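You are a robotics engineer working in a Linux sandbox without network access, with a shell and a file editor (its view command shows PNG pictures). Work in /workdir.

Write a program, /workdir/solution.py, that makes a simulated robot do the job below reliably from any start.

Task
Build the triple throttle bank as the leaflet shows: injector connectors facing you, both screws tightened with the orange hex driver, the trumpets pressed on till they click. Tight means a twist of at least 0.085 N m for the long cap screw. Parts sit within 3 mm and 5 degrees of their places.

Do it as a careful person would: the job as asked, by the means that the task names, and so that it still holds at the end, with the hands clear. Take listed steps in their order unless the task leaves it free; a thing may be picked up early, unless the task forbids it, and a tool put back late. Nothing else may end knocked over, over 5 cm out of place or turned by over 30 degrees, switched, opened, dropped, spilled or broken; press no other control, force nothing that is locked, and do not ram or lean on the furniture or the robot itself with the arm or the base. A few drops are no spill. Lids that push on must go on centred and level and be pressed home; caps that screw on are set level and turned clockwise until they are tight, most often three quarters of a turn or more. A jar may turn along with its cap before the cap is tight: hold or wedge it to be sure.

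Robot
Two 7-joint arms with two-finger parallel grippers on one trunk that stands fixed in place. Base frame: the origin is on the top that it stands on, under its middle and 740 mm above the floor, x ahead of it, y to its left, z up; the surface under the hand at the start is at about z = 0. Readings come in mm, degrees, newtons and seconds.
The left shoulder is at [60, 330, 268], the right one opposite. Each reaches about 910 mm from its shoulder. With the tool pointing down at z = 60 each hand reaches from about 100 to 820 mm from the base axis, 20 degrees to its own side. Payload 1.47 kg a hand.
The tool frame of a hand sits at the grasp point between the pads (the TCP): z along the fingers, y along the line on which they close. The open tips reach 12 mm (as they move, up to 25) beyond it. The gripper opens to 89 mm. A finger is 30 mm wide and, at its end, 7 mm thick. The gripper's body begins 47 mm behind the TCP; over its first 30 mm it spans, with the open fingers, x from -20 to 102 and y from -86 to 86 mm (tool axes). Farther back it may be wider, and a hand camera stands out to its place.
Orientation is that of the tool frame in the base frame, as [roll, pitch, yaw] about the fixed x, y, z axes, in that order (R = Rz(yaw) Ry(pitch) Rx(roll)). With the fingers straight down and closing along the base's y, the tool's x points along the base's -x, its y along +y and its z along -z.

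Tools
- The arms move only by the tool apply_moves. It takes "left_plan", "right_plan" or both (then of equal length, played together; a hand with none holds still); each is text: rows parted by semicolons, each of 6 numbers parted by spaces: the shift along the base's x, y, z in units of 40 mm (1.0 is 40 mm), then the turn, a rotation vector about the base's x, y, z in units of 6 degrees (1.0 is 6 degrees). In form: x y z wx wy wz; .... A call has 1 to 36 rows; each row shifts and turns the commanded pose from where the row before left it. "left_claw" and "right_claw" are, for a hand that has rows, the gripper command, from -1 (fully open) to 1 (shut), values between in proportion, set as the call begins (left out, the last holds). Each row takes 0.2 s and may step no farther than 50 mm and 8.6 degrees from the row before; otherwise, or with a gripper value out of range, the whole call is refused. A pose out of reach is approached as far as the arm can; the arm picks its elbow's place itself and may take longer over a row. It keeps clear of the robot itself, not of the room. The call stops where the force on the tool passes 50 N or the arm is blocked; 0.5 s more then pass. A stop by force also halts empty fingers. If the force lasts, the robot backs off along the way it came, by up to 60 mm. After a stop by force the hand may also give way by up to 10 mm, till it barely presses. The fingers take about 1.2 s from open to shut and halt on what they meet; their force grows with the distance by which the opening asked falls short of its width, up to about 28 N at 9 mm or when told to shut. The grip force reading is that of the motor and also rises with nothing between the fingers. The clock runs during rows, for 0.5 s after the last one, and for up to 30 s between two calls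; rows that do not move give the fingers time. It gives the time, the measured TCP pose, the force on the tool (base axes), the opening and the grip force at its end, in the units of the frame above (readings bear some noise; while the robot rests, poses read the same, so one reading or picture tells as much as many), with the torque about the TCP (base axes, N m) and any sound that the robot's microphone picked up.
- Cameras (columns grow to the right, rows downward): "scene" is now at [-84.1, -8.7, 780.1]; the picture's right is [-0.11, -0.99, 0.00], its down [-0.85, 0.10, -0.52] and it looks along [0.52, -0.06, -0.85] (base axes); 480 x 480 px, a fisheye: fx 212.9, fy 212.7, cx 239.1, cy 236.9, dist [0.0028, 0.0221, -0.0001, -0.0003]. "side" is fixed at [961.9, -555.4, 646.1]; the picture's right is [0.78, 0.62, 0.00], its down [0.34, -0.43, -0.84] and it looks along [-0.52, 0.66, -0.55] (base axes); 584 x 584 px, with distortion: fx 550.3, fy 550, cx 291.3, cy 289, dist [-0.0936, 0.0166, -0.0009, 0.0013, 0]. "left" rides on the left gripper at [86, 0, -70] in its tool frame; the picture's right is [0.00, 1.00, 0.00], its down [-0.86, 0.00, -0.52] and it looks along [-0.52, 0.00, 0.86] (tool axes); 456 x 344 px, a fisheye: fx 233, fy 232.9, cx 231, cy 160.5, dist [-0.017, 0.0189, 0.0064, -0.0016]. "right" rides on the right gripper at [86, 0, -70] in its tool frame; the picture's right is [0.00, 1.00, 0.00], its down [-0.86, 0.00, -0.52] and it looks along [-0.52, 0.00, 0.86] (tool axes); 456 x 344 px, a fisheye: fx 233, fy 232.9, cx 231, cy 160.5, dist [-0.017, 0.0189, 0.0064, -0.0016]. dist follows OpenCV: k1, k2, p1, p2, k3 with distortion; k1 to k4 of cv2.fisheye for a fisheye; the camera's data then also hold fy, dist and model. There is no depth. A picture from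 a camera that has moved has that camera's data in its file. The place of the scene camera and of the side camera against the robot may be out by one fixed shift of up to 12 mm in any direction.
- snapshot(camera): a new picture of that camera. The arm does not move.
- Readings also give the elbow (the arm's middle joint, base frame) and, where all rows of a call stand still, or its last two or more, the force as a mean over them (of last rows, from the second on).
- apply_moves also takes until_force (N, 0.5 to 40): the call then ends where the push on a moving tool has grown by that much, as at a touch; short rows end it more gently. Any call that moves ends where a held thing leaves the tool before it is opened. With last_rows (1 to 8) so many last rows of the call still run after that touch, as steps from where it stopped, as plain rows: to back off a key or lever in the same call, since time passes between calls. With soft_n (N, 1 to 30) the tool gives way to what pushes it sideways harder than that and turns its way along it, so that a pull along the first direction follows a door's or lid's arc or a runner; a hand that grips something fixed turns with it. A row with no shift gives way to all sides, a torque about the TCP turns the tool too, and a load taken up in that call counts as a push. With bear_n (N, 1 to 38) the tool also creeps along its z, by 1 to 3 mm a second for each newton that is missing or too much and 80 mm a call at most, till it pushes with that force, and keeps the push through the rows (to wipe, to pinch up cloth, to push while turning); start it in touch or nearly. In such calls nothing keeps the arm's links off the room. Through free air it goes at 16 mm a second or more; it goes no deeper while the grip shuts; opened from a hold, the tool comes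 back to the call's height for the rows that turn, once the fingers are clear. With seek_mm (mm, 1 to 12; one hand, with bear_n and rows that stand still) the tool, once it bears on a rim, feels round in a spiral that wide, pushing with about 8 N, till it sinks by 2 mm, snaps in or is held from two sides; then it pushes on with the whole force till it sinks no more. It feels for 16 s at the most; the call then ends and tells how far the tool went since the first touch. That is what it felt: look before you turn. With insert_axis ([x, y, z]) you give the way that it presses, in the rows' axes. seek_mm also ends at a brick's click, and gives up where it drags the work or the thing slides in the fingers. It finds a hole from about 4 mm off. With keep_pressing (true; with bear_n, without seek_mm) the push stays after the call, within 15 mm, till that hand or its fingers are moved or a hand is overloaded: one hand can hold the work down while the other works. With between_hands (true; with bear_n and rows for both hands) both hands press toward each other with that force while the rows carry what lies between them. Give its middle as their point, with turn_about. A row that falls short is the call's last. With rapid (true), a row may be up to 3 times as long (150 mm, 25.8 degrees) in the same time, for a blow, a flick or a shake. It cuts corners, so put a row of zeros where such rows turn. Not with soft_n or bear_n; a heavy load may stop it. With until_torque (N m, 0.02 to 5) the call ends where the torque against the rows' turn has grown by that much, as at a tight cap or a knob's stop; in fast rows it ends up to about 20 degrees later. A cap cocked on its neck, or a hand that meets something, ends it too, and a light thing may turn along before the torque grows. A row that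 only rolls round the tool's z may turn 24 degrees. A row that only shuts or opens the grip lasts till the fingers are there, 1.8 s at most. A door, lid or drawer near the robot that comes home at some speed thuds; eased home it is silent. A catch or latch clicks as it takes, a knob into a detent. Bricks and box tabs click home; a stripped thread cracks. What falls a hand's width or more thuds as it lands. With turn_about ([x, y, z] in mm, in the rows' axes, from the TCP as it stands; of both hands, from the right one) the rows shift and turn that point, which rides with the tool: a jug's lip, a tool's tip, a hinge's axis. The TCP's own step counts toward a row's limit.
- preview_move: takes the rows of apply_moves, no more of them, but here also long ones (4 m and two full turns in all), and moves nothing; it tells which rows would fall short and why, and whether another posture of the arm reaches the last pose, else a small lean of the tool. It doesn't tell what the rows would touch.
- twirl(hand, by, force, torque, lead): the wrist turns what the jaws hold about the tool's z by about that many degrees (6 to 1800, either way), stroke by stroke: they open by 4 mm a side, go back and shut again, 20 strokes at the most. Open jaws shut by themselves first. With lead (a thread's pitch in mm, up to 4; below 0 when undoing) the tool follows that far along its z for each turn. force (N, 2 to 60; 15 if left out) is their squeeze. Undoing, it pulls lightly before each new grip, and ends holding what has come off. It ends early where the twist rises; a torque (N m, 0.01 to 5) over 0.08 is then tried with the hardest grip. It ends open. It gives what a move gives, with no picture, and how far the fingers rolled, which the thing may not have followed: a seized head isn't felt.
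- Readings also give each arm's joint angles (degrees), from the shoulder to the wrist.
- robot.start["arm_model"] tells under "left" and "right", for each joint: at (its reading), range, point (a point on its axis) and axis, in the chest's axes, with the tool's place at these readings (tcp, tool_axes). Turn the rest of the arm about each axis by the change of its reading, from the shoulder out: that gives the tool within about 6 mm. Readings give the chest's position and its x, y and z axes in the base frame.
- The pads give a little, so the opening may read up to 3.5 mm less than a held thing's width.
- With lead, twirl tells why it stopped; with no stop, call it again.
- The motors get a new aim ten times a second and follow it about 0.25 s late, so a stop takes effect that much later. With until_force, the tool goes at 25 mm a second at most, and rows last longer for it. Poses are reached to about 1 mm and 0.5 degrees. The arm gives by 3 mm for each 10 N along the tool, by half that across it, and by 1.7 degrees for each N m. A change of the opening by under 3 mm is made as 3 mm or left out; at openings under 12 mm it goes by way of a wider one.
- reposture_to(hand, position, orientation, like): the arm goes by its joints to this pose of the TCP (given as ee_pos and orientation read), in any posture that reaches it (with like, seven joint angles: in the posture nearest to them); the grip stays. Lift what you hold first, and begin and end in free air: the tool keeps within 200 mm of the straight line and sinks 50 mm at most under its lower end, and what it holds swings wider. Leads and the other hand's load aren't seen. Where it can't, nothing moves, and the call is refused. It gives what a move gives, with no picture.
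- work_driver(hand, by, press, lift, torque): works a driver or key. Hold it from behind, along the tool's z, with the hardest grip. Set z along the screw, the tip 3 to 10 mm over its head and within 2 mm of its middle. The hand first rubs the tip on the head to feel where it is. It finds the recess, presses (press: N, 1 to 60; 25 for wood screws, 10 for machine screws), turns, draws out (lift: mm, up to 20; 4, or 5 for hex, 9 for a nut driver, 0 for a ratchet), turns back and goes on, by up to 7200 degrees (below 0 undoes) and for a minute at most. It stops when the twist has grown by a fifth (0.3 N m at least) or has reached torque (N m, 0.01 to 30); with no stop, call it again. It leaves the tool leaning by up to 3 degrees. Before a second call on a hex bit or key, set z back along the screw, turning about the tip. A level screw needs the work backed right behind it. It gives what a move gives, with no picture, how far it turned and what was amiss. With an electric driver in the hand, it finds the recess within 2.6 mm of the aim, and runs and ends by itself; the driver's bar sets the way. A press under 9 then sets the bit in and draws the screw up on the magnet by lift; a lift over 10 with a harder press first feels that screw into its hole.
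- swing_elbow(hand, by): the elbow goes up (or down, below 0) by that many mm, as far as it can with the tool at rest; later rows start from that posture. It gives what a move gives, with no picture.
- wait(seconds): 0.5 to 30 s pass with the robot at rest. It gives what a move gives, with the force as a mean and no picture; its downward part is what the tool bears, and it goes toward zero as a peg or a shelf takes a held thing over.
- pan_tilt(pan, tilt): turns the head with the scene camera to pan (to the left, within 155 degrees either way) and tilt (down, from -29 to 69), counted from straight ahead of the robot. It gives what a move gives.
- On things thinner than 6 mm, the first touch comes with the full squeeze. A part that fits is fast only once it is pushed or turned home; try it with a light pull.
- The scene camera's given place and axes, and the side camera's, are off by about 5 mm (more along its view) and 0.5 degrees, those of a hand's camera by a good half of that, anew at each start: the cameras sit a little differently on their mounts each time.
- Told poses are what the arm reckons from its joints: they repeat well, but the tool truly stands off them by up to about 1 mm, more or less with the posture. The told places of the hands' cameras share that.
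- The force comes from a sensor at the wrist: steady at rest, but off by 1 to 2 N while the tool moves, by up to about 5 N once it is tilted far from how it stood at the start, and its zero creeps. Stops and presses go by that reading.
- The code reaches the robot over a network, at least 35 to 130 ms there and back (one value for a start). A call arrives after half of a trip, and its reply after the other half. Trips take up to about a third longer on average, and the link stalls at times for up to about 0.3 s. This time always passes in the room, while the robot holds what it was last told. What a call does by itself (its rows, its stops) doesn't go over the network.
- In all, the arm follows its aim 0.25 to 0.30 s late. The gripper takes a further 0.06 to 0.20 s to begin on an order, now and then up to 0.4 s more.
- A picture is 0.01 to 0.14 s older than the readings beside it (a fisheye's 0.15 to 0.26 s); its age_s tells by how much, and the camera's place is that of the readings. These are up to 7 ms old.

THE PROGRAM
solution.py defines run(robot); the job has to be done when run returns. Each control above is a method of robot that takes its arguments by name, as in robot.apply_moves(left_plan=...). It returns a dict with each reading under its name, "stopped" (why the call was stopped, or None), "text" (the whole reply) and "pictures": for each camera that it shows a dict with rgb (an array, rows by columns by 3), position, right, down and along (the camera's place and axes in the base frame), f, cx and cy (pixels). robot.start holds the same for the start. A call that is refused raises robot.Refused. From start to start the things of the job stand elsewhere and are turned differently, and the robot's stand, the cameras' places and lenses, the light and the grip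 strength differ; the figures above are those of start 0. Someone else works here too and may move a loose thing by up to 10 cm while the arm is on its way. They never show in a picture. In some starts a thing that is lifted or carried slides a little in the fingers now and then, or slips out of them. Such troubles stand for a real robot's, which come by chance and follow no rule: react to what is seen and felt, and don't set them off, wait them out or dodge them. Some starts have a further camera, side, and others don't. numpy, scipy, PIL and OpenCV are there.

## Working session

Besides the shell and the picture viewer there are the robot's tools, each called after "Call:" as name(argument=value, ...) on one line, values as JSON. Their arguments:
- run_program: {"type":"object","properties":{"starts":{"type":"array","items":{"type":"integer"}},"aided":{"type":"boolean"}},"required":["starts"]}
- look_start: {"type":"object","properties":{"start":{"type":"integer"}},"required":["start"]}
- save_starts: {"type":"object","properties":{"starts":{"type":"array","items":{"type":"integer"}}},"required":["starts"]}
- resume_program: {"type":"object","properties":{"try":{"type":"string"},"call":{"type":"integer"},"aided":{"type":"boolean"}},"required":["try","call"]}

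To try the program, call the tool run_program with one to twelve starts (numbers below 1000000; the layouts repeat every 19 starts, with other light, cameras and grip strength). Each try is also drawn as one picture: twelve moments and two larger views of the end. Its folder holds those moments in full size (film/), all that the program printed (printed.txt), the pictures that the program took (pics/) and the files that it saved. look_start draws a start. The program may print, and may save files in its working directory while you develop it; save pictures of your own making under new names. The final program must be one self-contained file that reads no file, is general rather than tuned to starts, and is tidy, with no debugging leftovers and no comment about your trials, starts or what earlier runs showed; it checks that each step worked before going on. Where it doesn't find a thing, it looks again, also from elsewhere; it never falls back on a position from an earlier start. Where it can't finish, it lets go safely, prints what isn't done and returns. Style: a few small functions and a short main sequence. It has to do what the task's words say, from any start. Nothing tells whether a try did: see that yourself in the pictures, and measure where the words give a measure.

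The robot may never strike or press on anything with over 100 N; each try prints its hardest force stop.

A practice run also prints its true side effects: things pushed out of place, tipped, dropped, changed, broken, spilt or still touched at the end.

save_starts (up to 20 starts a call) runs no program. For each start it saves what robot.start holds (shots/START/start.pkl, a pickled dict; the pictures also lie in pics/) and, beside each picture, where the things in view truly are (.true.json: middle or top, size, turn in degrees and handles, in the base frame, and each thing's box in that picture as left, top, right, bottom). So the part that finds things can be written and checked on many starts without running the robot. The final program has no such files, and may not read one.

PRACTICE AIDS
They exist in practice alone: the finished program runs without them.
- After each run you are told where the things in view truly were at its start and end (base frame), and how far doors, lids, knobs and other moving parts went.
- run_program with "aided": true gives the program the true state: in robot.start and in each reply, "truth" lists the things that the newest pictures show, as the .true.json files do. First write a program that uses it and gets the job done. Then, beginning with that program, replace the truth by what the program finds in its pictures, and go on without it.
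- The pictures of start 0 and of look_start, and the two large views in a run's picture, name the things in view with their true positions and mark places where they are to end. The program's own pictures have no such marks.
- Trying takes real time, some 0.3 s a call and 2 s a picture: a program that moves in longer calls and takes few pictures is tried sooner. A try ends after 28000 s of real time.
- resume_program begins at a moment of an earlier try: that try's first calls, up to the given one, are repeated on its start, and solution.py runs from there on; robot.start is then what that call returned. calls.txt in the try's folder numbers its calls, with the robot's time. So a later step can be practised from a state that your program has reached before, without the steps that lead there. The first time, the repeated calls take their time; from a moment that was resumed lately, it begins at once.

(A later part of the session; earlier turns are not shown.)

```bash
cd /workdir; cat src/e_arm.py src/f_cell.py
```

```text
# ---------------------------------------------------------------- the arms

CAMERA_MOUNT = np.array([86.2, 0, -70])
JOINT_RANGES = [(-120, 120), (-65, 65), (-110, 110), (0, 172), (-90, 90), (12, 140), (-162, 162)]
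ELBOW_LIMIT = -88  # a sign hangs behind the robot
STAGE = 45  # with a load the robot declines wider swings of a joint, or takes ways of its own


def down(x, y, z, yaw=0, lean=0):
    """A tool pose with the fingers down; with lean they point away from the camera's side."""
    return pose(x, y, z, rz=yaw) @ pose(rx=180) @ pose(ry=-lean)


def raised(T, by):
    return pose(z=by) @ T


def gap_to_boxes(points, boxes):
    low, high = np.transpose(boxes, (2, 0, 1))[:, :, None]
    beyond = np.maximum(low - points, points - high)
    return (norm(np.maximum(beyond, 0), axis=2) + np.minimum(beyond.max(2), 0)).min(initial=99)


def gap_to_rod(points, a, b, radius):
    along = np.clip((points - a) @ (b - a) / ((b - a) @ (b - a)), 0, 1)
    return norm(points - a - along[:, None] * (b - a), axis=1).min(initial=999) - radius


class Arm:
    def __init__(self, cell, name):
        self.cell, self.name, self.side = cell, name, 1 if name == "left" else -1
        model, chest = cell.reply["arm_model"][name], pose(*cell.reply["chest position"])
        chest[:3, :3] = np.transpose(cell.reply["chest axes"])
        self.angles0, self.tool0 = np.array(model["at"]), chest @ pose(*model["tcp"])
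        self.tool0[:3, :3] = chest[:3, :3] @ np.transpose(model["tool_axes"])
        self.points0 = apply(chest, model["point"])
        self.axes0 = model["axis"] @ chest[:3, :3].T / norm(model["axis"], axis=1, keepdims=True)
        self.lens_fix, self.offsets = np.eye(4), []
        self.body = self.held = None

    def read(self, what):
        return np.array(self.cell.reply[f"{self.name}_{what}"], float)

    @property
    def width(self):
        return float(self.read("width"))

    @property
    def tool(self):
        """The tool's pose, in the frame of the camera's readings."""
        T = pose(*(self.read("ee_pos") - np.mean(self.offsets or [0], 0)))
        T[:3, :3] = Rotation.from_euler("xyz", self.read("orientation"), degrees=True).as_matrix()
        return T

    @property
    def load(self):
        """The box round the held part, in tool axes."""
        if self.held is None:
            return []
        points = apply(self.held.pose, self.held.kind.corners)
        return [np.c_[points.min(0), points.max(0)]]

    @property
    def carried(self):
        """The held part, in the base frame."""
        return self.held._replace(pose=self.tool @ self.held.pose)

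    def azimuth(self, T):
        x, y, _ = place(T) - self.points0[1]
        return np.degrees(np.arctan2(y, x))

    def joints(self, angles):
        """The tool's pose and each joint's point and axis."""
        T, points, axes = np.eye(4), [], []
        for point, axis, angle in zip(self.points0, self.axes0, angles - self.angles0):
            points.append(apply(T, point))
            axes.append(T[:3, :3] @ axis)
            turn = pose(0, 0, 0, *axis * angle)
            turn[:3, 3] = point - apply(turn, point)
            T = T @ turn
        return T @ self.tool0, np.array(points), np.array(axes)

    def solve(self, tool, first):
        """The joint angles for a tool pose with the first joint given, if there are any."""
        inward = -self.side * self.azimuth(tool)
        q = np.array([first, 0, inward - first, 125, 0, 55, inward + self.side * heading(tool)])
        for _ in range(25):
            T, points, axes = self.joints(q)
            error = np.r_[(place(tool) - place(T)) / 5, turn_between(T, tool)]
            if abs(error).max() < 0.03:
                return wrap(q) if all(low < a < high for a, (low, high) in zip(wrap(q), JOINT_RANGES)) else None
            J = np.c_[np.radians(np.cross(axes, place(T) - points)) / 5, axes][1:].T
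            step = np.linalg.solve(J.T @ J + 1e-3 * np.eye(6), J.T @ error)
            q[1:] += step * min(1, 25 / abs(step).max())
        return None

    def hand_room(self, tool, width=None):
        """The gap to the things on the bench, of the hand as it is or of the bare hand at an opening."""
        points = apply(inv(tool), self.cell.obstacles)
        points = points[norm(points - (0, 0, -50), axis=1) < 230]
        return gap_to_boxes(points, hand_boxes(width) if width else hand_boxes(self.width) + self.load)

    def link_room(self, angles):
        """The gap between the arm's links and the tall things round it."""
        tool, p, a = self.joints(angles)
        housing = p[1] - 78 * self.side * a[1]
        rods = [(p[1], housing, 54), (housing, housing + 0.45 * (p[2] - housing), 62),
                (p[1], p[2], 52), (p[3], p[4], 56), (p[4] - 45 * a[5], p[4] + 45 * a[5], 48),
                (p[4], apply(tool, (0, 0, -240)), 48)]
        tall = self.cell.obstacles[self.cell.obstacles[:, 2] > 110]
        behind = p[3, 0] - 60 * abs(a[3, 0]) - ELBOW_LIMIT
        return min(behind, *(gap_to_rod(tall, *rod) for rod in rods))

    def posture(self, tool):
        """The usual joint angles for a tool pose, or others that leave the links more room."""
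        least = 55 if self.held and self.held.kind is DRIVER else 30  # driving swings the shoulder inward
        usual, best = max(least, -0.6 * self.side * self.azimuth(tool)), (4, None)
        for first in usual + np.array([0, 15, -15, 30, -30, 50, -50]):
            q = self.solve(tool, first)
            if q is not None:
                best = max(best, (self.link_room(q), q), key=lambda b: b[0])
            if best[0] > 18:
                break
        return best[1]

    def way_room(self, way):
        """The least gap on a way by the joints, its two ends apart."""
        stops = np.vstack([np.linspace(a, b, 3 + int(abs(b - a).max() / 3))
                           for a, b in zip(way, way[1:])])
        tools = [self.joints(q)[0] for q in stops]
        low = 55 + max([box[2][1] for box in self.load], default=25)
        gaps = [min(self.hand_room(T), self.link_room(q) + 5, T[2, 3] - low) for T, q in zip(tools, stops)]
        for end in (0, -1):
            gaps[:] = [max(g, 20) if g > min(gaps[end], 8) - 1 and norm(place(T) - place(tools[end])) < 40
                       else g for g, T in zip(gaps, tools)]
        return min(gaps)

    def routes(self, goal):
        yield [goal]
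        for z in (150, 200, 260, 340):
            start, end = ([raised(T, z - T[2, 3])] * int(z > T[2, 3] + 10) for T in (self.tool, goal))
            yield start + end + [goal]
            yield start + [down(420, 330 * self.side, z)] + end + [goal]

    def travel(self, goal):
        """Goes to a pose by the first route that is well clear of everything."""
        best = (2, None)
        for route in self.routes(goal):
            way = [self.read("joint angles"), *map(self.posture, route)]
            if all(q is not None for q in way):
                best = highest([best, (self.way_room(way), way)])
            if best[0] > 17:
                break
        if best[1] is None:
            raise Trouble(f"the {self.name} hand has no free way to {place(goal).round()}")
        for a, b in zip(best[1], best[1][1:]):
            stages = 1 + int(abs(b - a).max() / STAGE) * bool(self.held)
            for q in np.linspace(a, b, 1 + stages)[1:]:
                self.reposture(q)

    def reposture(self, angles):
        T = self.joints(angles)[0]
        orientation = Rotation.from_matrix(T[:3, :3]).as_euler("xyz", degrees=True)
        if self.cell.call("reposture_to", hand=self.name, position=place(T).tolist(),
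                          orientation=orientation.tolist(), like=angles.tolist()):
            raise Trouble(self.cell.reply["stopped"])

    def move(self, goal, step=30, **options):
        """Goes straight to a pose; tells why it stopped, if it did."""
        shift, turn = place(goal) - place(self.tool), turn_between(self.tool, goal)
        turn[abs(turn) < 0.3] = 0
        rows = min(36, 1 + int(max(norm(shift) / step, norm(turn) / 8)))
        row = " ".join(f"{v:.5f}" for v in np.r_[shift / 40, turn / 6] / rows)
        return self.cell.call("apply_moves", **{f"{self.name}_plan": ";".join([row] * rows)}, **options)

    def settle(self, goal):
        """Goes gently to a pose and makes up for what it falls short by."""
        for share in (1, 0.7, 0.5, 0.4, 0.4):
            error = place(goal) - place(self.tool)
            if norm(error * (1, 1, 0.3)) < 0.45 and norm(turn_between(self.tool, goal)) < 0.6:
                return
            if self.move(pose(*(share - 1) * error) @ goal, 5, until_force=8):
                raise Trouble(f"the {self.name} hand met something")

    def lower(self, by, force, step=2):
        """Goes down till it pushes with that force; tells whether it did."""
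        return bool(self.move(raised(self.tool, -by), step, until_force=force))

    def push(self, force):
        """Pushes straight down and eases off; the aim leans toward the shoulder, as the arm gives outward."""
        way = apply(pose(rz=self.azimuth(self.tool)), (-0.35, 0, -1)) / 1.55
        self.lower(10, 3, 1)
        self.move(pose(*way * (force + 6)) @ self.tool, 1.2, until_force=force - 2)
        self.move(pose(*way * -self.read("contact_force")[2]) @ self.tool, 3)

    def rise(self, by, step=15):
        self.move(raised(self.tool, by), step)

    def grip(self, width):
        claw = float(np.clip(1 - width / 44.5, -1, 1))
        self.cell.call("apply_moves", **{f"{self.name}_plan": "0 0 0 0 0 0", f"{self.name}_claw": claw})

    def look(self):
        self.cell.call("wait", seconds=0.5)
        picture = self.cell.robot.snapshot(camera=self.name)["pictures"][self.name]
        self.offsets.append(self.read("ee_pos") + self.tool[:3, :3] @ CAMERA_MOUNT - picture["position"])
        return View(picture, self)

    def view_pose(self, point, yaw, distance, lean=0):
        """The tool pose from which the camera sees a point from nearly above."""
        T = down(0, 0, 0, yaw, lean)
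        return pose(*(point - apply(T, CAMERA_MOUNT + distance * np.array([-0.3, 0, 0.95])))) @ T

    def park(self):
        goal = down(420, 470 * self.side, 320)
        if norm(place(goal) - place(self.tool)) > 10:
            self.travel(goal)


# ---------------------------------------------------------------- what is known of the bench

Fixture = namedtuple("Fixture", "pose size")
LOOSE = (RAIL, TRUMPET, DRIVER, INJECTOR, SEAL, SPACER, SCREW)
SURVEY = [(400, 420), (560, 420), (560, 100), (400, 100)]
SECOND_SURVEY = [(480, 260), (480, -60), (580, -60)]
SEARCH = block((360, 490, 620), range(-450, 451, 150), [210])
SCREW_BLOCK = 105  # the length of the block that the screws stand in


def sheet(xs, ys, z, spacing=8):
    return block(*(np.linspace(a, b, 2 + int((b - a) / spacing)) for a, b in (xs, ys)), [z])


BODY_TOP = np.vstack([sheet((-85, 47), (-150, 150), PLATE - 2), sheet((-74, -26), (-134, 134), 84)]
                     + [circle(16.6, 49, *at) for at in SEATS] + [circle(11.6, 66, *at) for at in POSTS]
                     + [sheet((-26, x), (y - 4, y + 4), 58) for x, y in POSTS])
WHEEL = [block((-75, -25), (-130, -108), (25, 75))]
LEAFLET_FACE = np.vstack([sheet((-96, 96), (-214, 214), 4, 12),
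                          apply(pose(99, ry=60), sheet((-306, 0), (-216, 216), 0, 9))])


def within(T, points, half_x, half_y):
    local = apply(inv(T), points)
    return (abs(local[..., 0]) < half_x) & (abs(local[..., 1]) < half_y)


def coincide(old, new):
    """Whether two parts were seen in one and the same place."""
    return (norm((apply(old.pose, old.kind.corners) - place(new.pose))[:, :2], axis=1).min() < 18
            or old.kind is new.kind and norm(place(old.pose) - place(new.pose)) < 30)


class Cell:
    """The robot and its picture of the bench."""

    def __init__(self, robot):
        self.robot, self.reply = robot, robot.start
        self.arms = [Arm(self, "right"), Arm(self, "left")]
        self.arm, self.body, self.leaflet, self.holder = self.arms[0], None, None, None
        self.sounds = ""
        self.parts, self.built, self.fixtures, self.tried = [], [], [], []
        self.bare = np.zeros(GRID.shape[:2], bool)
        self.update_obstacles()

    def call(self, control, **arguments):
        try:
            self.reply = getattr(self.robot, control)(**arguments)
        except self.robot.Refused as refusal:
            raise Trouble(str(refusal)) from None
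        self.sounds += str(self.reply.get("heard") or "")
        if "left the tool" in str(self.reply["stopped"]) and self.arm.held:
            check_hold(self.arm)
            raise Trouble(f"the {self.arm.held.kind.name} has shifted in the fingers")
        return self.reply["stopped"]

    def arm_for(self, T):
        """The arm on the side of a pose, with the other one out of its way."""
        self.arm, other = self.arms[::-1] if T[1, 3] > 0 else self.arms
        other.park()
        return self.arm

    def update_obstacles(self, without=None):
        clouds = [apply(p.pose, p.kind.corners) for p in self.parts + self.built if p is not without]
        clouds += [apply(f.pose, sheet(*np.outer(f.size, (-0.5, 0.5)), 32)) for f in self.fixtures]
        clouds += [apply(T, cloud) for T, cloud in ((self.body, BODY_TOP), (self.leaflet, LEAFLET_FACE))
                   if T is not None]
        self.obstacles = np.vstack(clouds + [np.empty((0, 3))])

    @contextmanager
    def ignoring(self, part):
        self.update_obstacles(without=part)
        yield
        self.update_obstacles()

    def forget(self, part):
        self.parts = [p for p in self.parts if p is not part]
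        self.update_obstacles()

    def renew(self, old, new):
        self.parts.append(new)
        self.forget(old)
        return new

    def add(self, part):
        self.built.append(part)
        self.update_obstacles()

    def find(self, kind):
        """The loose part of a kind that was seen best; it is searched for if none is known."""
        for _ in self.searches(kind):
            found = [(p.score + (p.kind is kind), p) for p in self.parts if p.kind.standing is kind]
            if found:
                return highest(found)[1]
        raise Trouble(f"no {kind.name} was found")

    def searches(self, kind):
        """Looks for a kind of part from one place after another."""
        yield
        if kind is SCREW:
            for fixture in sorted(self.fixtures, key=lambda f: max(f.size)):
                if max(fixture.size) > 0.8 * SCREW_BLOCK:
                    yield self.scan_for_screws(fixture)
        near = place(self.arm.tool)
        for spot in sorted(SEARCH, key=lambda spot: norm(spot - near) + 999 * (spot[1] * near[1] < 0)):
            with suppress(Trouble):
                self.arm_for(pose(*spot)).travel(down(*spot))
                self.note(self.arm.look(), kind)
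            yield

    def scan_for_screws(self, fixture):
        arm, views = self.arm_for(fixture.pose), []
        arm.grip(89)
        for yaw in (-60, 0, 60):
            try:
                arm.travel(down(*place(fixture.pose)[:2], 120, yaw))
                views.append(arm.look())
            except Trouble:
                continue
        if len(views) > 1:
            spots = sheet(*np.outer(fixture.size, (-0.5, 0.5)), SCREW.height + 4, 0.8)
            self.parts += find_screws(views, apply(fixture.pose, spots))
            self.update_obstacles()

    def free_spots(self, arm):
        """The places in easy reach that lie farthest from everything."""
        spots = block(range(400, 590, 30), arm.side * np.arange(90, 520, 30), [0])
        spots = sorted(spots, key=lambda s: -norm(self.obstacles[:, :2] - s[:2], axis=1).min())
        return [pose(*spot) for spot in spots[:40]]

    def on_plate(self, points, margin=0):
        return within(self.body @ pose(-19), points, 66 + margin, 150 + margin)

    def taken(self, points, margin):
        """Which points lie under the body or the leaflet."""
        return self.on_plate(points, margin) | within(self.leaflet, points, 96 + margin, 210 + margin)

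    def is_open(self, point):
        """Whether a point lies on the bench, and neither under the leaflet nor amid the body."""
        return (100 < point[0] < 700 and abs(point[1]) < 598 and not within(self.leaflet, point, 93, 207)
                and not within(self.body @ pose(-32), point, 50, 100))

    def sightings(self, view, kind, wanted):
        """The loose parts of a kind in a picture; a wanted kind may also have fallen over."""
        mounted = view.draw(WHEEL * (kind is SPACER), self.body)
        for part in self.built:
            mounted |= view.draw(part.kind.coloured * (part.kind.colour == kind.colour), part.pose)
        ways = [kind] * (kind is not SCREW) + kind.fallen * (wanted and not (kind.sunk and self.holder is None))
        alike = [p for p in self.parts if kind is SEAL and p.kind.standing is RAIL]
        for blob in blobs(view.without(alike), ways[0].colour) if ways else ():
            if mounted[blob].mean() < 0.3 and on_bench(view, blob, self.body):
                floor = PLATE * self.on_plate(view.on_level(centroid(blob), PLATE + kind.height / 2))
                part = max((recognise(view, way, blob, floor) for way in ways), key=lambda p: p.score)
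                if part.score > 0.5 and self.is_open(place(part.pose)):
                    yield part._replace(score=part.score - norm(place(view.eye) - place(part.pose)) / 1000)

    def note(self, view, wanted=None):
        """Brings the list of loose parts up to date with a picture."""
        bench = view.mask("bench")
        drawn = [view.draw(p.kind.solids, p.pose) for p in self.parts]
        self.parts = [p for p, d in zip(self.parts, drawn) if d.sum() < 30 or bench[d].mean() < 0.75]
        for kind in LOOSE:
            for new in self.sightings(view, kind, kind is wanted):
                rivals = [p for p in self.parts if p.kind.colour == kind.colour and coincide(p, new)]
                if new.score > 0.2 and all(p.kind.standing is kind and p.score < new.score
                                           or kind is RAIL and p.kind.standing is SEAL for p in rivals):
                    self.parts = [p for p in self.parts if not any(p is r for r in rivals)] + [new]
        self.update_obstacles()

    def find_fixtures(self):
        """Whatever else stands on the bench, as boxes."""
        points = np.dstack([GRID, np.zeros(GRID.shape[:2])])
        covered = np.uint8(~self.bare & ~self.taken(points, 8))
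        for part in self.parts:
            if part.kind is not DRIVER:
                cells = (apply(part.pose, part.kind.corners)[:, :2] - GRID[0, 0]) / CELL
                cv2.fillConvexPoly(covered, cv2.convexHull(np.int32(cells[:, ::-1])), 0)
        covered = cv2.morphologyEx(covered, cv2.MORPH_OPEN, np.ones((9, 9)))
        self.fixtures = []
        for contour in cv2.findContours(covered, cv2.RETR_EXTERNAL, cv2.CHAIN_APPROX_SIMPLE)[0]:
            middle, size, angle = cv2.minAreaRect(np.float32(GRID[0, 0] + CELL * contour[:, 0, ::-1]))
            if 25 < min(size) and max(size) < 250 and 250 < middle[0] < 640:
                self.fixtures.append(Fixture(pose(*middle, rz=angle), np.array(size)))
        self.update_obstacles()

    def sweep(self, arm, spots):
        views = []
        for x, y in spots:
            arm.travel(down(x, y * arm.side, 300))
            views.append(arm.look())
        return views

    def map_bench(self, views):
        self.bare = np.max([flatten(view, view.mask("bench"), 0) for view in views], 0) > 0.5
        self.leaflet = find_leaflet(views, self.bare)
        self.update_obstacles()

    def calibrate(self, arm, body):
        """Fits the camera's mount, and the body as this arm sees it, from several sides."""
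        views = []
        for y, yaw, distance in ((-90, 0, 125), (0, -70, 170), (0, 0, 210), (0, 70, 170), (90, 0, 125)):
            arm.travel(arm.view_pose(apply(body, (-15, y, 70)), yaw, distance))
            views.append(arm.look())
        for reach in (8, 3):
            body, share = fit_body(views, body, reach=reach, lens=1)
        if share < 0.6:
            raise Trouble("the throttle body is not seen clearly")
        arm.body = self.body = body

    def survey(self):
        """Each hand looks over its side of the bench and is calibrated on the body."""
        views = []
        self.arms[1].park()
        for arm in self.arms:
            own = self.sweep(arm, SURVEY)
            body = find_body(own)
            if body is None:
                own += self.sweep(arm, SECOND_SURVEY)
                body = find_body(own)
            if body is None:
                raise Trouble("the throttle body was not found")
            views += own
            self.body = body
            self.map_bench(views)
            self.calibrate(arm, body)
            arm.park()
        self.map_bench(views)
        if self.leaflet is None:
            raise Trouble("the leaflet was not found, so the arms cannot keep clear of it")
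        for view in views:
            self.note(view)
        self.find_fixtures()
```

```bash
cd /workdir; cat src/g_handling.py
```

```text
# ---------------------------------------------------------------- taking and setting down

CLEAR_HEIGHT = 85  # finger tips at this height pass over all loose parts but the driver
TAKE_GAP, RELEASE_GAP = 12, 9  # how much wider than a part the fingers open
PECKS = [(0, 0)] + [p[:2] for r, n in ((0.8, 6), (1.6, 10), (2.5, 14)) for p in circle(r, 0, n=n)]


def roomiest(arm, options, width=None, suits=lambda T: True):
    """Of (cost, tool pose) options, one that the arm reaches from above with room round the hand."""
    rooms = [min(arm.hand_room(T, width), 10) for _, T in options]
    for room, (cost, T) in sorted(zip(rooms, options), key=lambda o: o[1][0] - o[0]):
        if (room > 1 and all(arm.hand_room(raised(T, z), width) > min(room, 6) - 1 for z in (40, 80))
                and all(arm.posture(raised(T, z)) is not None for z in (0, 80)) and suits(T)):
            return T
    return None


def grasps(kind):
    """Ways to take a kind of part, as (turn, lean, shift on the pads): the wanted ones, then makeshifts.

    A fallen part is taken aslant from its top end, so that a quarter turn of the hand stands it up.
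    """
    if kind is not kind.standing:
        return ([(0, 38, 15), (180, -52, -15)],
                [(yaw, lean, 15 * np.sign(lean)) for yaw in (0, 180) for lean in (0, 12, -12, 24, -24)])
    yaws = kind.grip.yaws if kind in (RAIL, DRIVER) else ANY_YAW
    leaning = [(yaw, lean, shift + 8 * np.sign(lean))
               for yaw, lean, shift in product(yaws, (0, 10, 20, 30, -15), kind.grip.shifts)]
    return (list(product(kind.grip.yaws, [0], kind.grip.shifts)),
            [way for way in leaning if abs(way[2]) < 10 or kind is RAIL])


def best_grasp(arm, part, ways):
    """The best tool pose for taking a part, if there is any; one that has failed comes last."""
    grip, options = part.kind.grip, []
    for yaw, lean, shift in ways:
        T = down(0, 0, 0, heading(part.pose) + yaw, lean)
        T = pose(*(apply(part.pose, (0, 0, grip.tips)) - apply(T, (shift, 0, reach_of_tips(grip.width))))) @ T
        failed = any(norm(place(T) - place(old)) < 20 and norm(turn_between(T, old)) < 25
                     for old in arm.cell.tried)
        awkward = abs(wrap(heading(T) - arm.azimuth(T))) / 40 + abs(wrap(yaw)) / 60
        options.append((awkward + abs(lean) / 4 + abs(shift) ** 0.5 + 20 * failed, T))
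    with arm.cell.ignoring(part):
        return roomiest(arm, options, grip.width + TAKE_GAP)


def plan_grasp(arm, part):
    """A tool pose for taking a part, in the part's frame, and whether the part can be mounted from it."""
    for makeshift, ways in enumerate(grasps(part.kind)):
        if (tool := best_grasp(arm, part, ways)) is not None:
            return inv(part.pose) @ tool, not makeshift and part.kind is part.kind.standing
    return None, False


def above(part, hold, by):
    """The tool pose of a grasp, raised till the finger tips are that far over the part."""
    return raised(part.pose @ hold, part.kind.height - part.kind.grip.tips + by)


def sight(arm, part, attempt):
    """Looks for a part where it was last seen; gives it as it is now, or None."""
    top, kind = apply(part.pose, (0, 0, part.kind.height)), part.kind.standing
    views = [arm.view_pose(top, arm.azimuth(part.pose) + yaw, 220, lean)
             for lean in (0, 12, 24, 36) for yaw in np.roll((0, -30, 30), attempt)]
    with suppress(StopIteration):
        arm.travel(next(T for T in views if arm.hand_room(T) > 15 and arm.posture(T) is not None))
    view = arm.look()
    arm.cell.forget(part)
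    arm.cell.note(view, kind)
    near = [p for p in arm.cell.parts if p.kind.standing is kind and norm(place(p.pose) - place(part.pose)) < 40]
    if not near and view.coverage(part) > 0.6 and (seen := fit_part([view], part)).score > 0.5:
        return arm.cell.renew(part, seen)  # it touches something of its colour
    return min(near, key=lambda p: norm(place(p.pose) - place(part.pose)), default=None)


def draw_out(arm, part):
    """Draws a hemmed-in part toward the open bench, with the finger tips on top of it."""
    cell, width = arm.cell, 37 * (part.kind.standing is TRUMPET)
    points = apply(part.pose, part.kind.corners)[::5]
    level = points[:, 2].max()
    top = np.r_[points[points[:, 2] > level - 5].mean(0)[:2], level + reach_of_tips(width)]
    with cell.ignoring(part):
        ways = [(np.log(cdist(points[:, :2] + way[:2], cell.obstacles[:, :2]).min(1) + 1).mean(), way)
                for way in circle(15, 0) if cell.is_open(top + 8 * way)]
        way = 2.5 * highest(ways or [(0, np.zeros(3))])[1]
        options = [(abs(yaw) / 40 + abs(x), down(*top, yaw) @ pose(x)) for yaw in ANY_YAW for x in (0, -9, 9)]
        tool = roomiest(arm, options, width + 1, lambda T: arm.hand_room(pose(*way) @ T, width + 1) > 1)
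    if tool is None or part.kind.sunk:
        raise Trouble(f"the {part.kind.name} at {place(part.pose)[:2].round()} cannot be reached")
    arm.grip(width)
    arm.travel(raised(tool, CLEAR_HEIGHT))
    arm.settle(raised(tool, 25))
    if arm.lower(23 + part.kind.height, 3, 1):
        arm.rise(-2, 1)
        arm.move(pose(*way) @ arm.tool, 3, until_force=12)
    arm.rise(CLEAR_HEIGHT, 10)
    cell.renew(part, part._replace(pose=pose(*way / 2) @ part.pose))
    cell.tried.clear()


def close_in(arm, part, hold):
    """Brings the open hand over a part, looking as it comes; gives the part, or None if it is gone."""
    arm.grip(part.kind.grip.width + TAKE_GAP)
    for go, by in ((arm.travel, max(30, CLEAR_HEIGHT - part.kind.height)), (arm.settle, 10)):
        go(above(part, hold, by))
        view = arm.look()
        seen = fit_part([view], part, reach=5)
        if seen.score < 0.4:
            arm.cell.forget(part)
            arm.cell.note(view)
            return None
        part = arm.cell.renew(part, seen)
    return part


def fills_hand(arm, kind):
    """Whether the opening suits a kind of part; a soft one gives, and a fallen one may be caught anywhere."""
    spare = 9 if kind.grip.squeeze else 3.5 if kind is kind.standing else 0.45 * kind.grip.width
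    return abs(arm.width - kind.grip.width) < spare


def take(arm, part, hold):
    """Grips a part, notes how it sits in the hand and lifts it."""
    arm.settle(above(part, hold, 10))
    arm.settle(part.pose @ hold)
    arm.grip(part.kind.grip.squeeze)
    if not fills_hand(arm, part.kind):
        arm.grip(part.kind.grip.width + TAKE_GAP)
        raise Trouble(f"the {part.kind.name} was missed")
    arm.cell.tried.clear()
    arm.cell.forget(part)
    arm.cell.holder = part.pose if part.kind.sunk else arm.cell.holder
    arm.held = Part(part.kind, inv(arm.tool) @ fit_part([arm.look()], part, reach=4).pose)
    arm.rise(10, 4)
    arm.rise(70)


def check_hold(arm):
    """Looks whether the held part is still there, and allows for any sliding; gives the picture."""
    view, (kind, T, _) = arm.look(), arm.carried
    if not fills_hand(arm, kind) or kind.grip.squeeze and view.coverage(arm.carried) < 0.2:
        arm.held = None
        raise Dropped(f"the {kind.name} slipped out of the fingers")
    pads = view.tool @ pose(*apply(arm.held.pose, (0, 0, kind.grip.tips + 6)))
    if kind is DRIVER:
        for _ in range(2):
            T, _ = fit([view], kind.edges, kind.colour, T, (0, 0, 6, 0, 0, 0), pads, 12)
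            T, _ = fit([view], BIT.edges, BIT.colour, T, (0, 0, 0, 1, 3, 0), pads, 8)
    else:
        seen, share = fit([view], kind.edges, kind.colour, T, (0.3, 0.3, 6, 0, 6 * (kind.height > kind.span), 0), pads, 12)
        aside, _, downward = (place(seen) - place(T)) @ pads[:3, :3]
        T = seen if share > 0.5 and max(abs(aside), downward) > 2.2 else T
    arm.held = Part(kind, inv(view.tool) @ T)
    return view


def feel_in(arm, tool, depth, spare, force=6):
    """Lowers the held part into a hole, trying round about, till it is within spare of the tool pose."""
    hover = depth + 4
    for shift in PECKS:
        arm.settle(raised(pose(*shift) @ tool, hover))
        arm.lower(hover + 2, force, 1.5)
        short = arm.tool[2, 3] - tool[2, 3]
        if short < spare:
            return
        hover = max(depth, short) + 3
        arm.rise(hover - short, 5)
    raise Trouble(f"the {arm.held.kind.name} does not go in")


def let_go(arm, lift):
    width, arm.held = arm.held.kind.grip.width, None
    arm.grip(width + RELEASE_GAP)
    arm.rise(lift, 10)


def as_it_rests(held):
    """The held part in the best way of resting that the hand can turn it to."""
    standing = held.kind.standing
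    for kind in (standing, *standing.fallen):
        T = held.pose @ held.kind.frame @ inv(kind.frame)
        if T[2, 2] < -0.53:
            return Part(kind, T @ inv(held.kind.poise) if kind is standing else T)
    return held


def resting_place(arm):
    """The held part as it may rest in its holder, or else on a free spot of the bench, easy to take."""
    def easy(T):
        return kind.sunk or best_grasp(arm, Part(kind, T @ hold), grasps(kind)[0]) is not None

    kind, hold, _ = as_it_rests(arm.held)
    spots = [arm.cell.holder] if kind.sunk else arm.cell.free_spots(arm)
    options = [(rank / 8 + abs(yaw) / 20, spot @ pose(rz=yaw) @ inv(hold))
               for rank, spot in enumerate(spots) for yaw in ANY_YAW]
    tool = roomiest(arm, [(cost + abs(heading(T)) / 30, T) for cost, T in options],
                    arm.width + RELEASE_GAP if kind.sunk else None, easy)
    if tool is None:
        raise Trouble(f"there is no room to set the {kind.name} down")
    return Part(kind, tool @ hold)


def put_back(arm):
    part = resting_place(arm)
    arm.travel(raised(part.pose @ inv(as_it_rests(arm.held).pose), 80))
    check_hold(arm)
    tool = part.pose @ inv(as_it_rests(arm.held).pose)
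    if part.kind.sunk:
        feel_in(arm, tool, part.kind.sunk, 7)
    elif not arm.move(raised(tool, 14), 5, until_force=5):
        arm.lower(20, 3, 1)
    let_go(arm, CLEAR_HEIGHT)
    arm.cell.parts.append(part)
    arm.cell.update_obstacles()


def pick_up(cell, kind):
    """Gets a part of a kind into a hand; tells whether it can be mounted as it is held."""
    for attempt in range(8):
        part = cell.find(kind)
        arm = cell.arm_for(cell.holder if kind.sunk and part.kind is not kind else part.pose)
        if part.kind is not SCREW and (part := sight(arm, part, attempt)) is None:
            continue
        hold, final = plan_grasp(arm, part)
        failures = sum(norm((place(T) - place(part.pose))[:2]) < 40 for T in cell.tried)
        if hold is None or failures > 2 and not part.kind.sunk:
            draw_out(arm, part)
            continue
        cell.tried.append(part.pose @ hold)
        if part := close_in(arm, part, hold):
            take(arm, part, hold)
            return final
    raise Trouble(f"no {kind.name} could be picked up")


def fetch(cell, kind):
    """Takes a part, setting it down and taking it anew till it can be mounted; gives the arm."""
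    for _ in range(5):
        if pick_up(cell, kind):
            return cell.arm
        put_back(cell.arm)
    raise Trouble(f"the {kind.name} cannot be got upright into the hand")
```

```bash
cd /workdir; cat src/h_steps.py
```

```text
# ---------------------------------------------------------------- the leaflet's steps

TWIST = 0.17  # N m, twice what the screws need


def body_seen(arm, view):
    """The body's pose as the arm sees it in its present posture."""
    view = view.without(arm.cell.built + ([arm.carried] if arm.held else []))
    body, share = fit_body([view], arm.body, (1.5, 1.5, 0, 0, 0, 0.3), reach=4)
    return body if share > 0.3 else arm.body


def offer(arm, home, depth):
    """Holds the part over its place on the body; gives the tool pose that would bring it home."""
    kind = arm.held.kind
    yaws = [0] if kind in (INJECTOR, RAIL) else ANY_YAW
    tools = [arm.body @ home @ pose(rz=yaw) @ inv(arm.held.pose) for yaw in yaws]
    tool = roomiest(arm, [(abs(heading(T)) / 30, T) for T in tools], kind.grip.width + RELEASE_GAP)
    if tool is None:
        raise Trouble(f"there is no room to mount the {kind.name}")
    goal = inv(arm.body) @ tool @ arm.held.pose
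    arm.travel(raised(tool, depth + 40))
    arm.move(raised(tool, depth + 18), 5, until_force=8)
    view = check_hold(arm)
    if slant(arm.held.pose) > 3:
        raise Trouble(f"the {kind.name} has slid askew in the fingers")
    return body_seen(arm, view) @ goal @ inv(arm.held.pose)


def reach_for(cell, tips, width):
    """Brings the tips of the empty hand, at an opening, to a point on the body; gives the arm."""
    arm, local = cell.arm, raised(down(*tips), reach_of_tips(width))
    arm.grip(width)
    arm.travel(raised(arm.body @ local, 50))
    tool = body_seen(arm, arm.look()) @ local
    arm.settle(raised(tool, 20))
    arm.settle(tool)
    return arm


def seen_at(arm, kind, home):
    """Looks at a part in its place on the body; gives its pose against that place."""
    view = arm.look()
    place_seen = body_seen(arm, view) @ home
    view = view.without([p for p in arm.cell.built if p.kind is RAIL and kind is INJECTOR])
    seen = fit_part([view], Part(kind, place_seen), (0.7, 0.7, 3, 0, 0, 0 if kind.round else 9), reach=5)
    if seen.score < 0.3 or view.coverage(seen) < 0.2:
        raise Trouble(f"the {kind.name} is not in its place")
    return inv(place_seen) @ seen.pose


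def fit_loosely(cell, kind, home, depth, spare=5):
    """Mounts a part as far as it sinks into its place by itself."""
    arm = fetch(cell, kind)
    with suppress(Dropped):  # it may have dropped into its place
        feel_in(arm, offer(arm, home, depth), depth, spare)
        let_go(arm, 40)
    seen_at(arm, kind, home)
    cell.add(Part(kind, arm.body @ home))


def fit_seal(cell, at):
    fit_loosely(cell, SEAL, pose(*at, 48), 3, 6)


def press_seal(cell, at):
    """Pushes a seal home in the full grip, since finger tips would sink into the rubber."""
    for force in (28, 36):
        arm = reach_for(cell, (*at, 53.5), 31)
        arm.grip(0)
        arm.push(force)
        arm.grip(31)
        arm.rise(40)
        if seen_at(arm, SEAL, pose(*at, 45))[2, 3] < 0.7:
            return
    raise Trouble("the seal does not go home")


def make_room(cell, _):
    """Takes the rail away from the body's front, where the parts to come would hem it in."""
    if within(cell.body, place(cell.find(RAIL).pose), 105, 200):
        put_back(fetch(cell, RAIL))


def fit_injector(cell, at):
    fit_loosely(cell, INJECTOR, pose(*at, 35), 22)


def fit_spacer(cell, at):
    fit_loosely(cell, SPACER, pose(*at, 60), 6, 2.4)


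def fit_rail(cell, at):
    fit_loosely(cell, RAIL, pose(*at, 90), 13)


def fit_screw(cell, at):
    fit_loosely(cell, SCREW, pose(*at, 56.5), 38.5)


def upright(arm, tool):
    """The upright tool pose that has the driver's tip where the given one has it."""
    T = down(0, 0, 0, heading(tool))
    return pose(*(place(tool @ arm.held.pose) - place(T @ arm.held.pose))) @ T


def drive(arm):
    """Works the driver till it stops; tells whether its tip is then where a screwed-down head has it."""
    for _ in range(8):
        if arm.cell.call("work_driver", hand=arm.name, by=3600, press=10, lift=5, torque=TWIST - 0.03):
            return 93 < arm.carried.pose[2, 3] < 100
        arm.move(upright(arm, arm.tool))
    return False


def twist(arm):
    """Turns the driver on by small steps till the wrist feels the wanted twist; gives the twist."""
    arm.rise(-2)
    for _ in range(8):
        arm.move(arm.tool @ pose(rz=3))
        felt = arm.read("wrist_torque")[2]
        if felt > TWIST:
            break
    arm.move(arm.tool @ pose(rz=-2))
    return felt


def tighten(cell, at):
    arm = cell.arm if cell.arm.held else fetch(cell, DRIVER)
    for _ in range(3):
        tool = offer(arm, pose(*at, 107.5), 52)  # at that height the bit shows against the rail
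        arm.settle(raised(upright(arm, tool), 4))
        tight = drive(arm) and twist(arm) > TWIST
        arm.rise(15, 3)
        arm.rise(35)
        if tight:
            return
    raise Trouble("the screw is not tight")


def return_driver(cell, _):
    for _ in range(4):
        if cell.arm.held:
            put_back(cell.arm)
        if cell.find(DRIVER).kind is DRIVER:
            return
        pick_up(cell, DRIVER)
    raise Trouble("the driver is not back in its stand")


def face_connector(cell, at):
    """Sets an injector's connector straight between the fingers."""
    arm = reach_for(cell, (at[0] + 29, at[1], 73), 26)
    arm.grip(10)
    pinched = 12 < arm.width < 14.5
    arm.grip(26)
    arm.rise(60)
    if not pinched or abs(heading(seen_at(arm, INJECTOR, pose(*at, 35)))) > 7:
        raise Trouble("the connector does not face the front")


def fit_trumpet(cell, at):
    cell.sounds = ""
    fit_loosely(cell, TRUMPET, pose(*at, 76), 7.5, 2.5)


def press_trumpet(cell, at):
    """Presses on a trumpet's rim with the finger tips till it clicks."""
    arm = reach_for(cell, (*at, 126), 37)
    for force in (24, 32, 40):
        if "snap" not in cell.sounds:
            arm.push(force)
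    arm.rise(30)
    if "snap" not in cell.sounds:
        raise Trouble("the trumpet did not click")
    seen_at(arm, TRUMPET, pose(*at, 75))


# ---------------------------------------------------------------- the job

STEPS = [("looking over the bench", [None], [lambda cell, _: cell.survey()]),
         ("the seals", SEATS, [fit_seal, press_seal]),
         ("making room round the rail", [None], [make_room]),
         ("the injectors", SEATS, [fit_injector]),
         ("the spacers", POSTS, [fit_spacer]),
         ("the rail", [(0, 0)], [fit_rail]),
         ("putting the screws in", POSTS, [fit_screw]),
         ("tightening the screws", POSTS, [tighten]),
         ("putting the driver back", [None], [return_driver]),
         ("setting the connectors straight", SEATS, [face_connector]),
         ("the trumpets", BORES, [fit_trumpet, press_trumpet])]


def recover(cell, _=None):
    """Lifts the hands clear and puts back what they hold."""
    for arm in cell.arms:
        if arm.tool[2, 3] < (260 if arm.held or arm.hand_room(arm.tool) < 8 else 70):
            arm.rise(60, 10)
        if arm.held:
            put_back(arm)


def withdraw(cell, _):
    recover(cell)
    for arm in cell.arms:
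        arm.park()


def persist(cell, step, at, tries=10):
    """Does a step, starting it afresh after any trouble; tells whether it worked."""
    for attempt in range(tries):
        try:
            if attempt:
                recover(cell)
            step(cell, at)
            return True
        except Trouble as trouble:
            print(f"Trouble: {trouble}.")
    return False


def run(robot):
    cell = Cell(robot)
    for done, (_, places, steps) in enumerate(STEPS):
        if not all(persist(cell, step, at) for at in places for step in steps):
            print("Not done:", ", ".join(words for words, *_ in STEPS[done:]))
            break
    persist(cell, withdraw, None)
```

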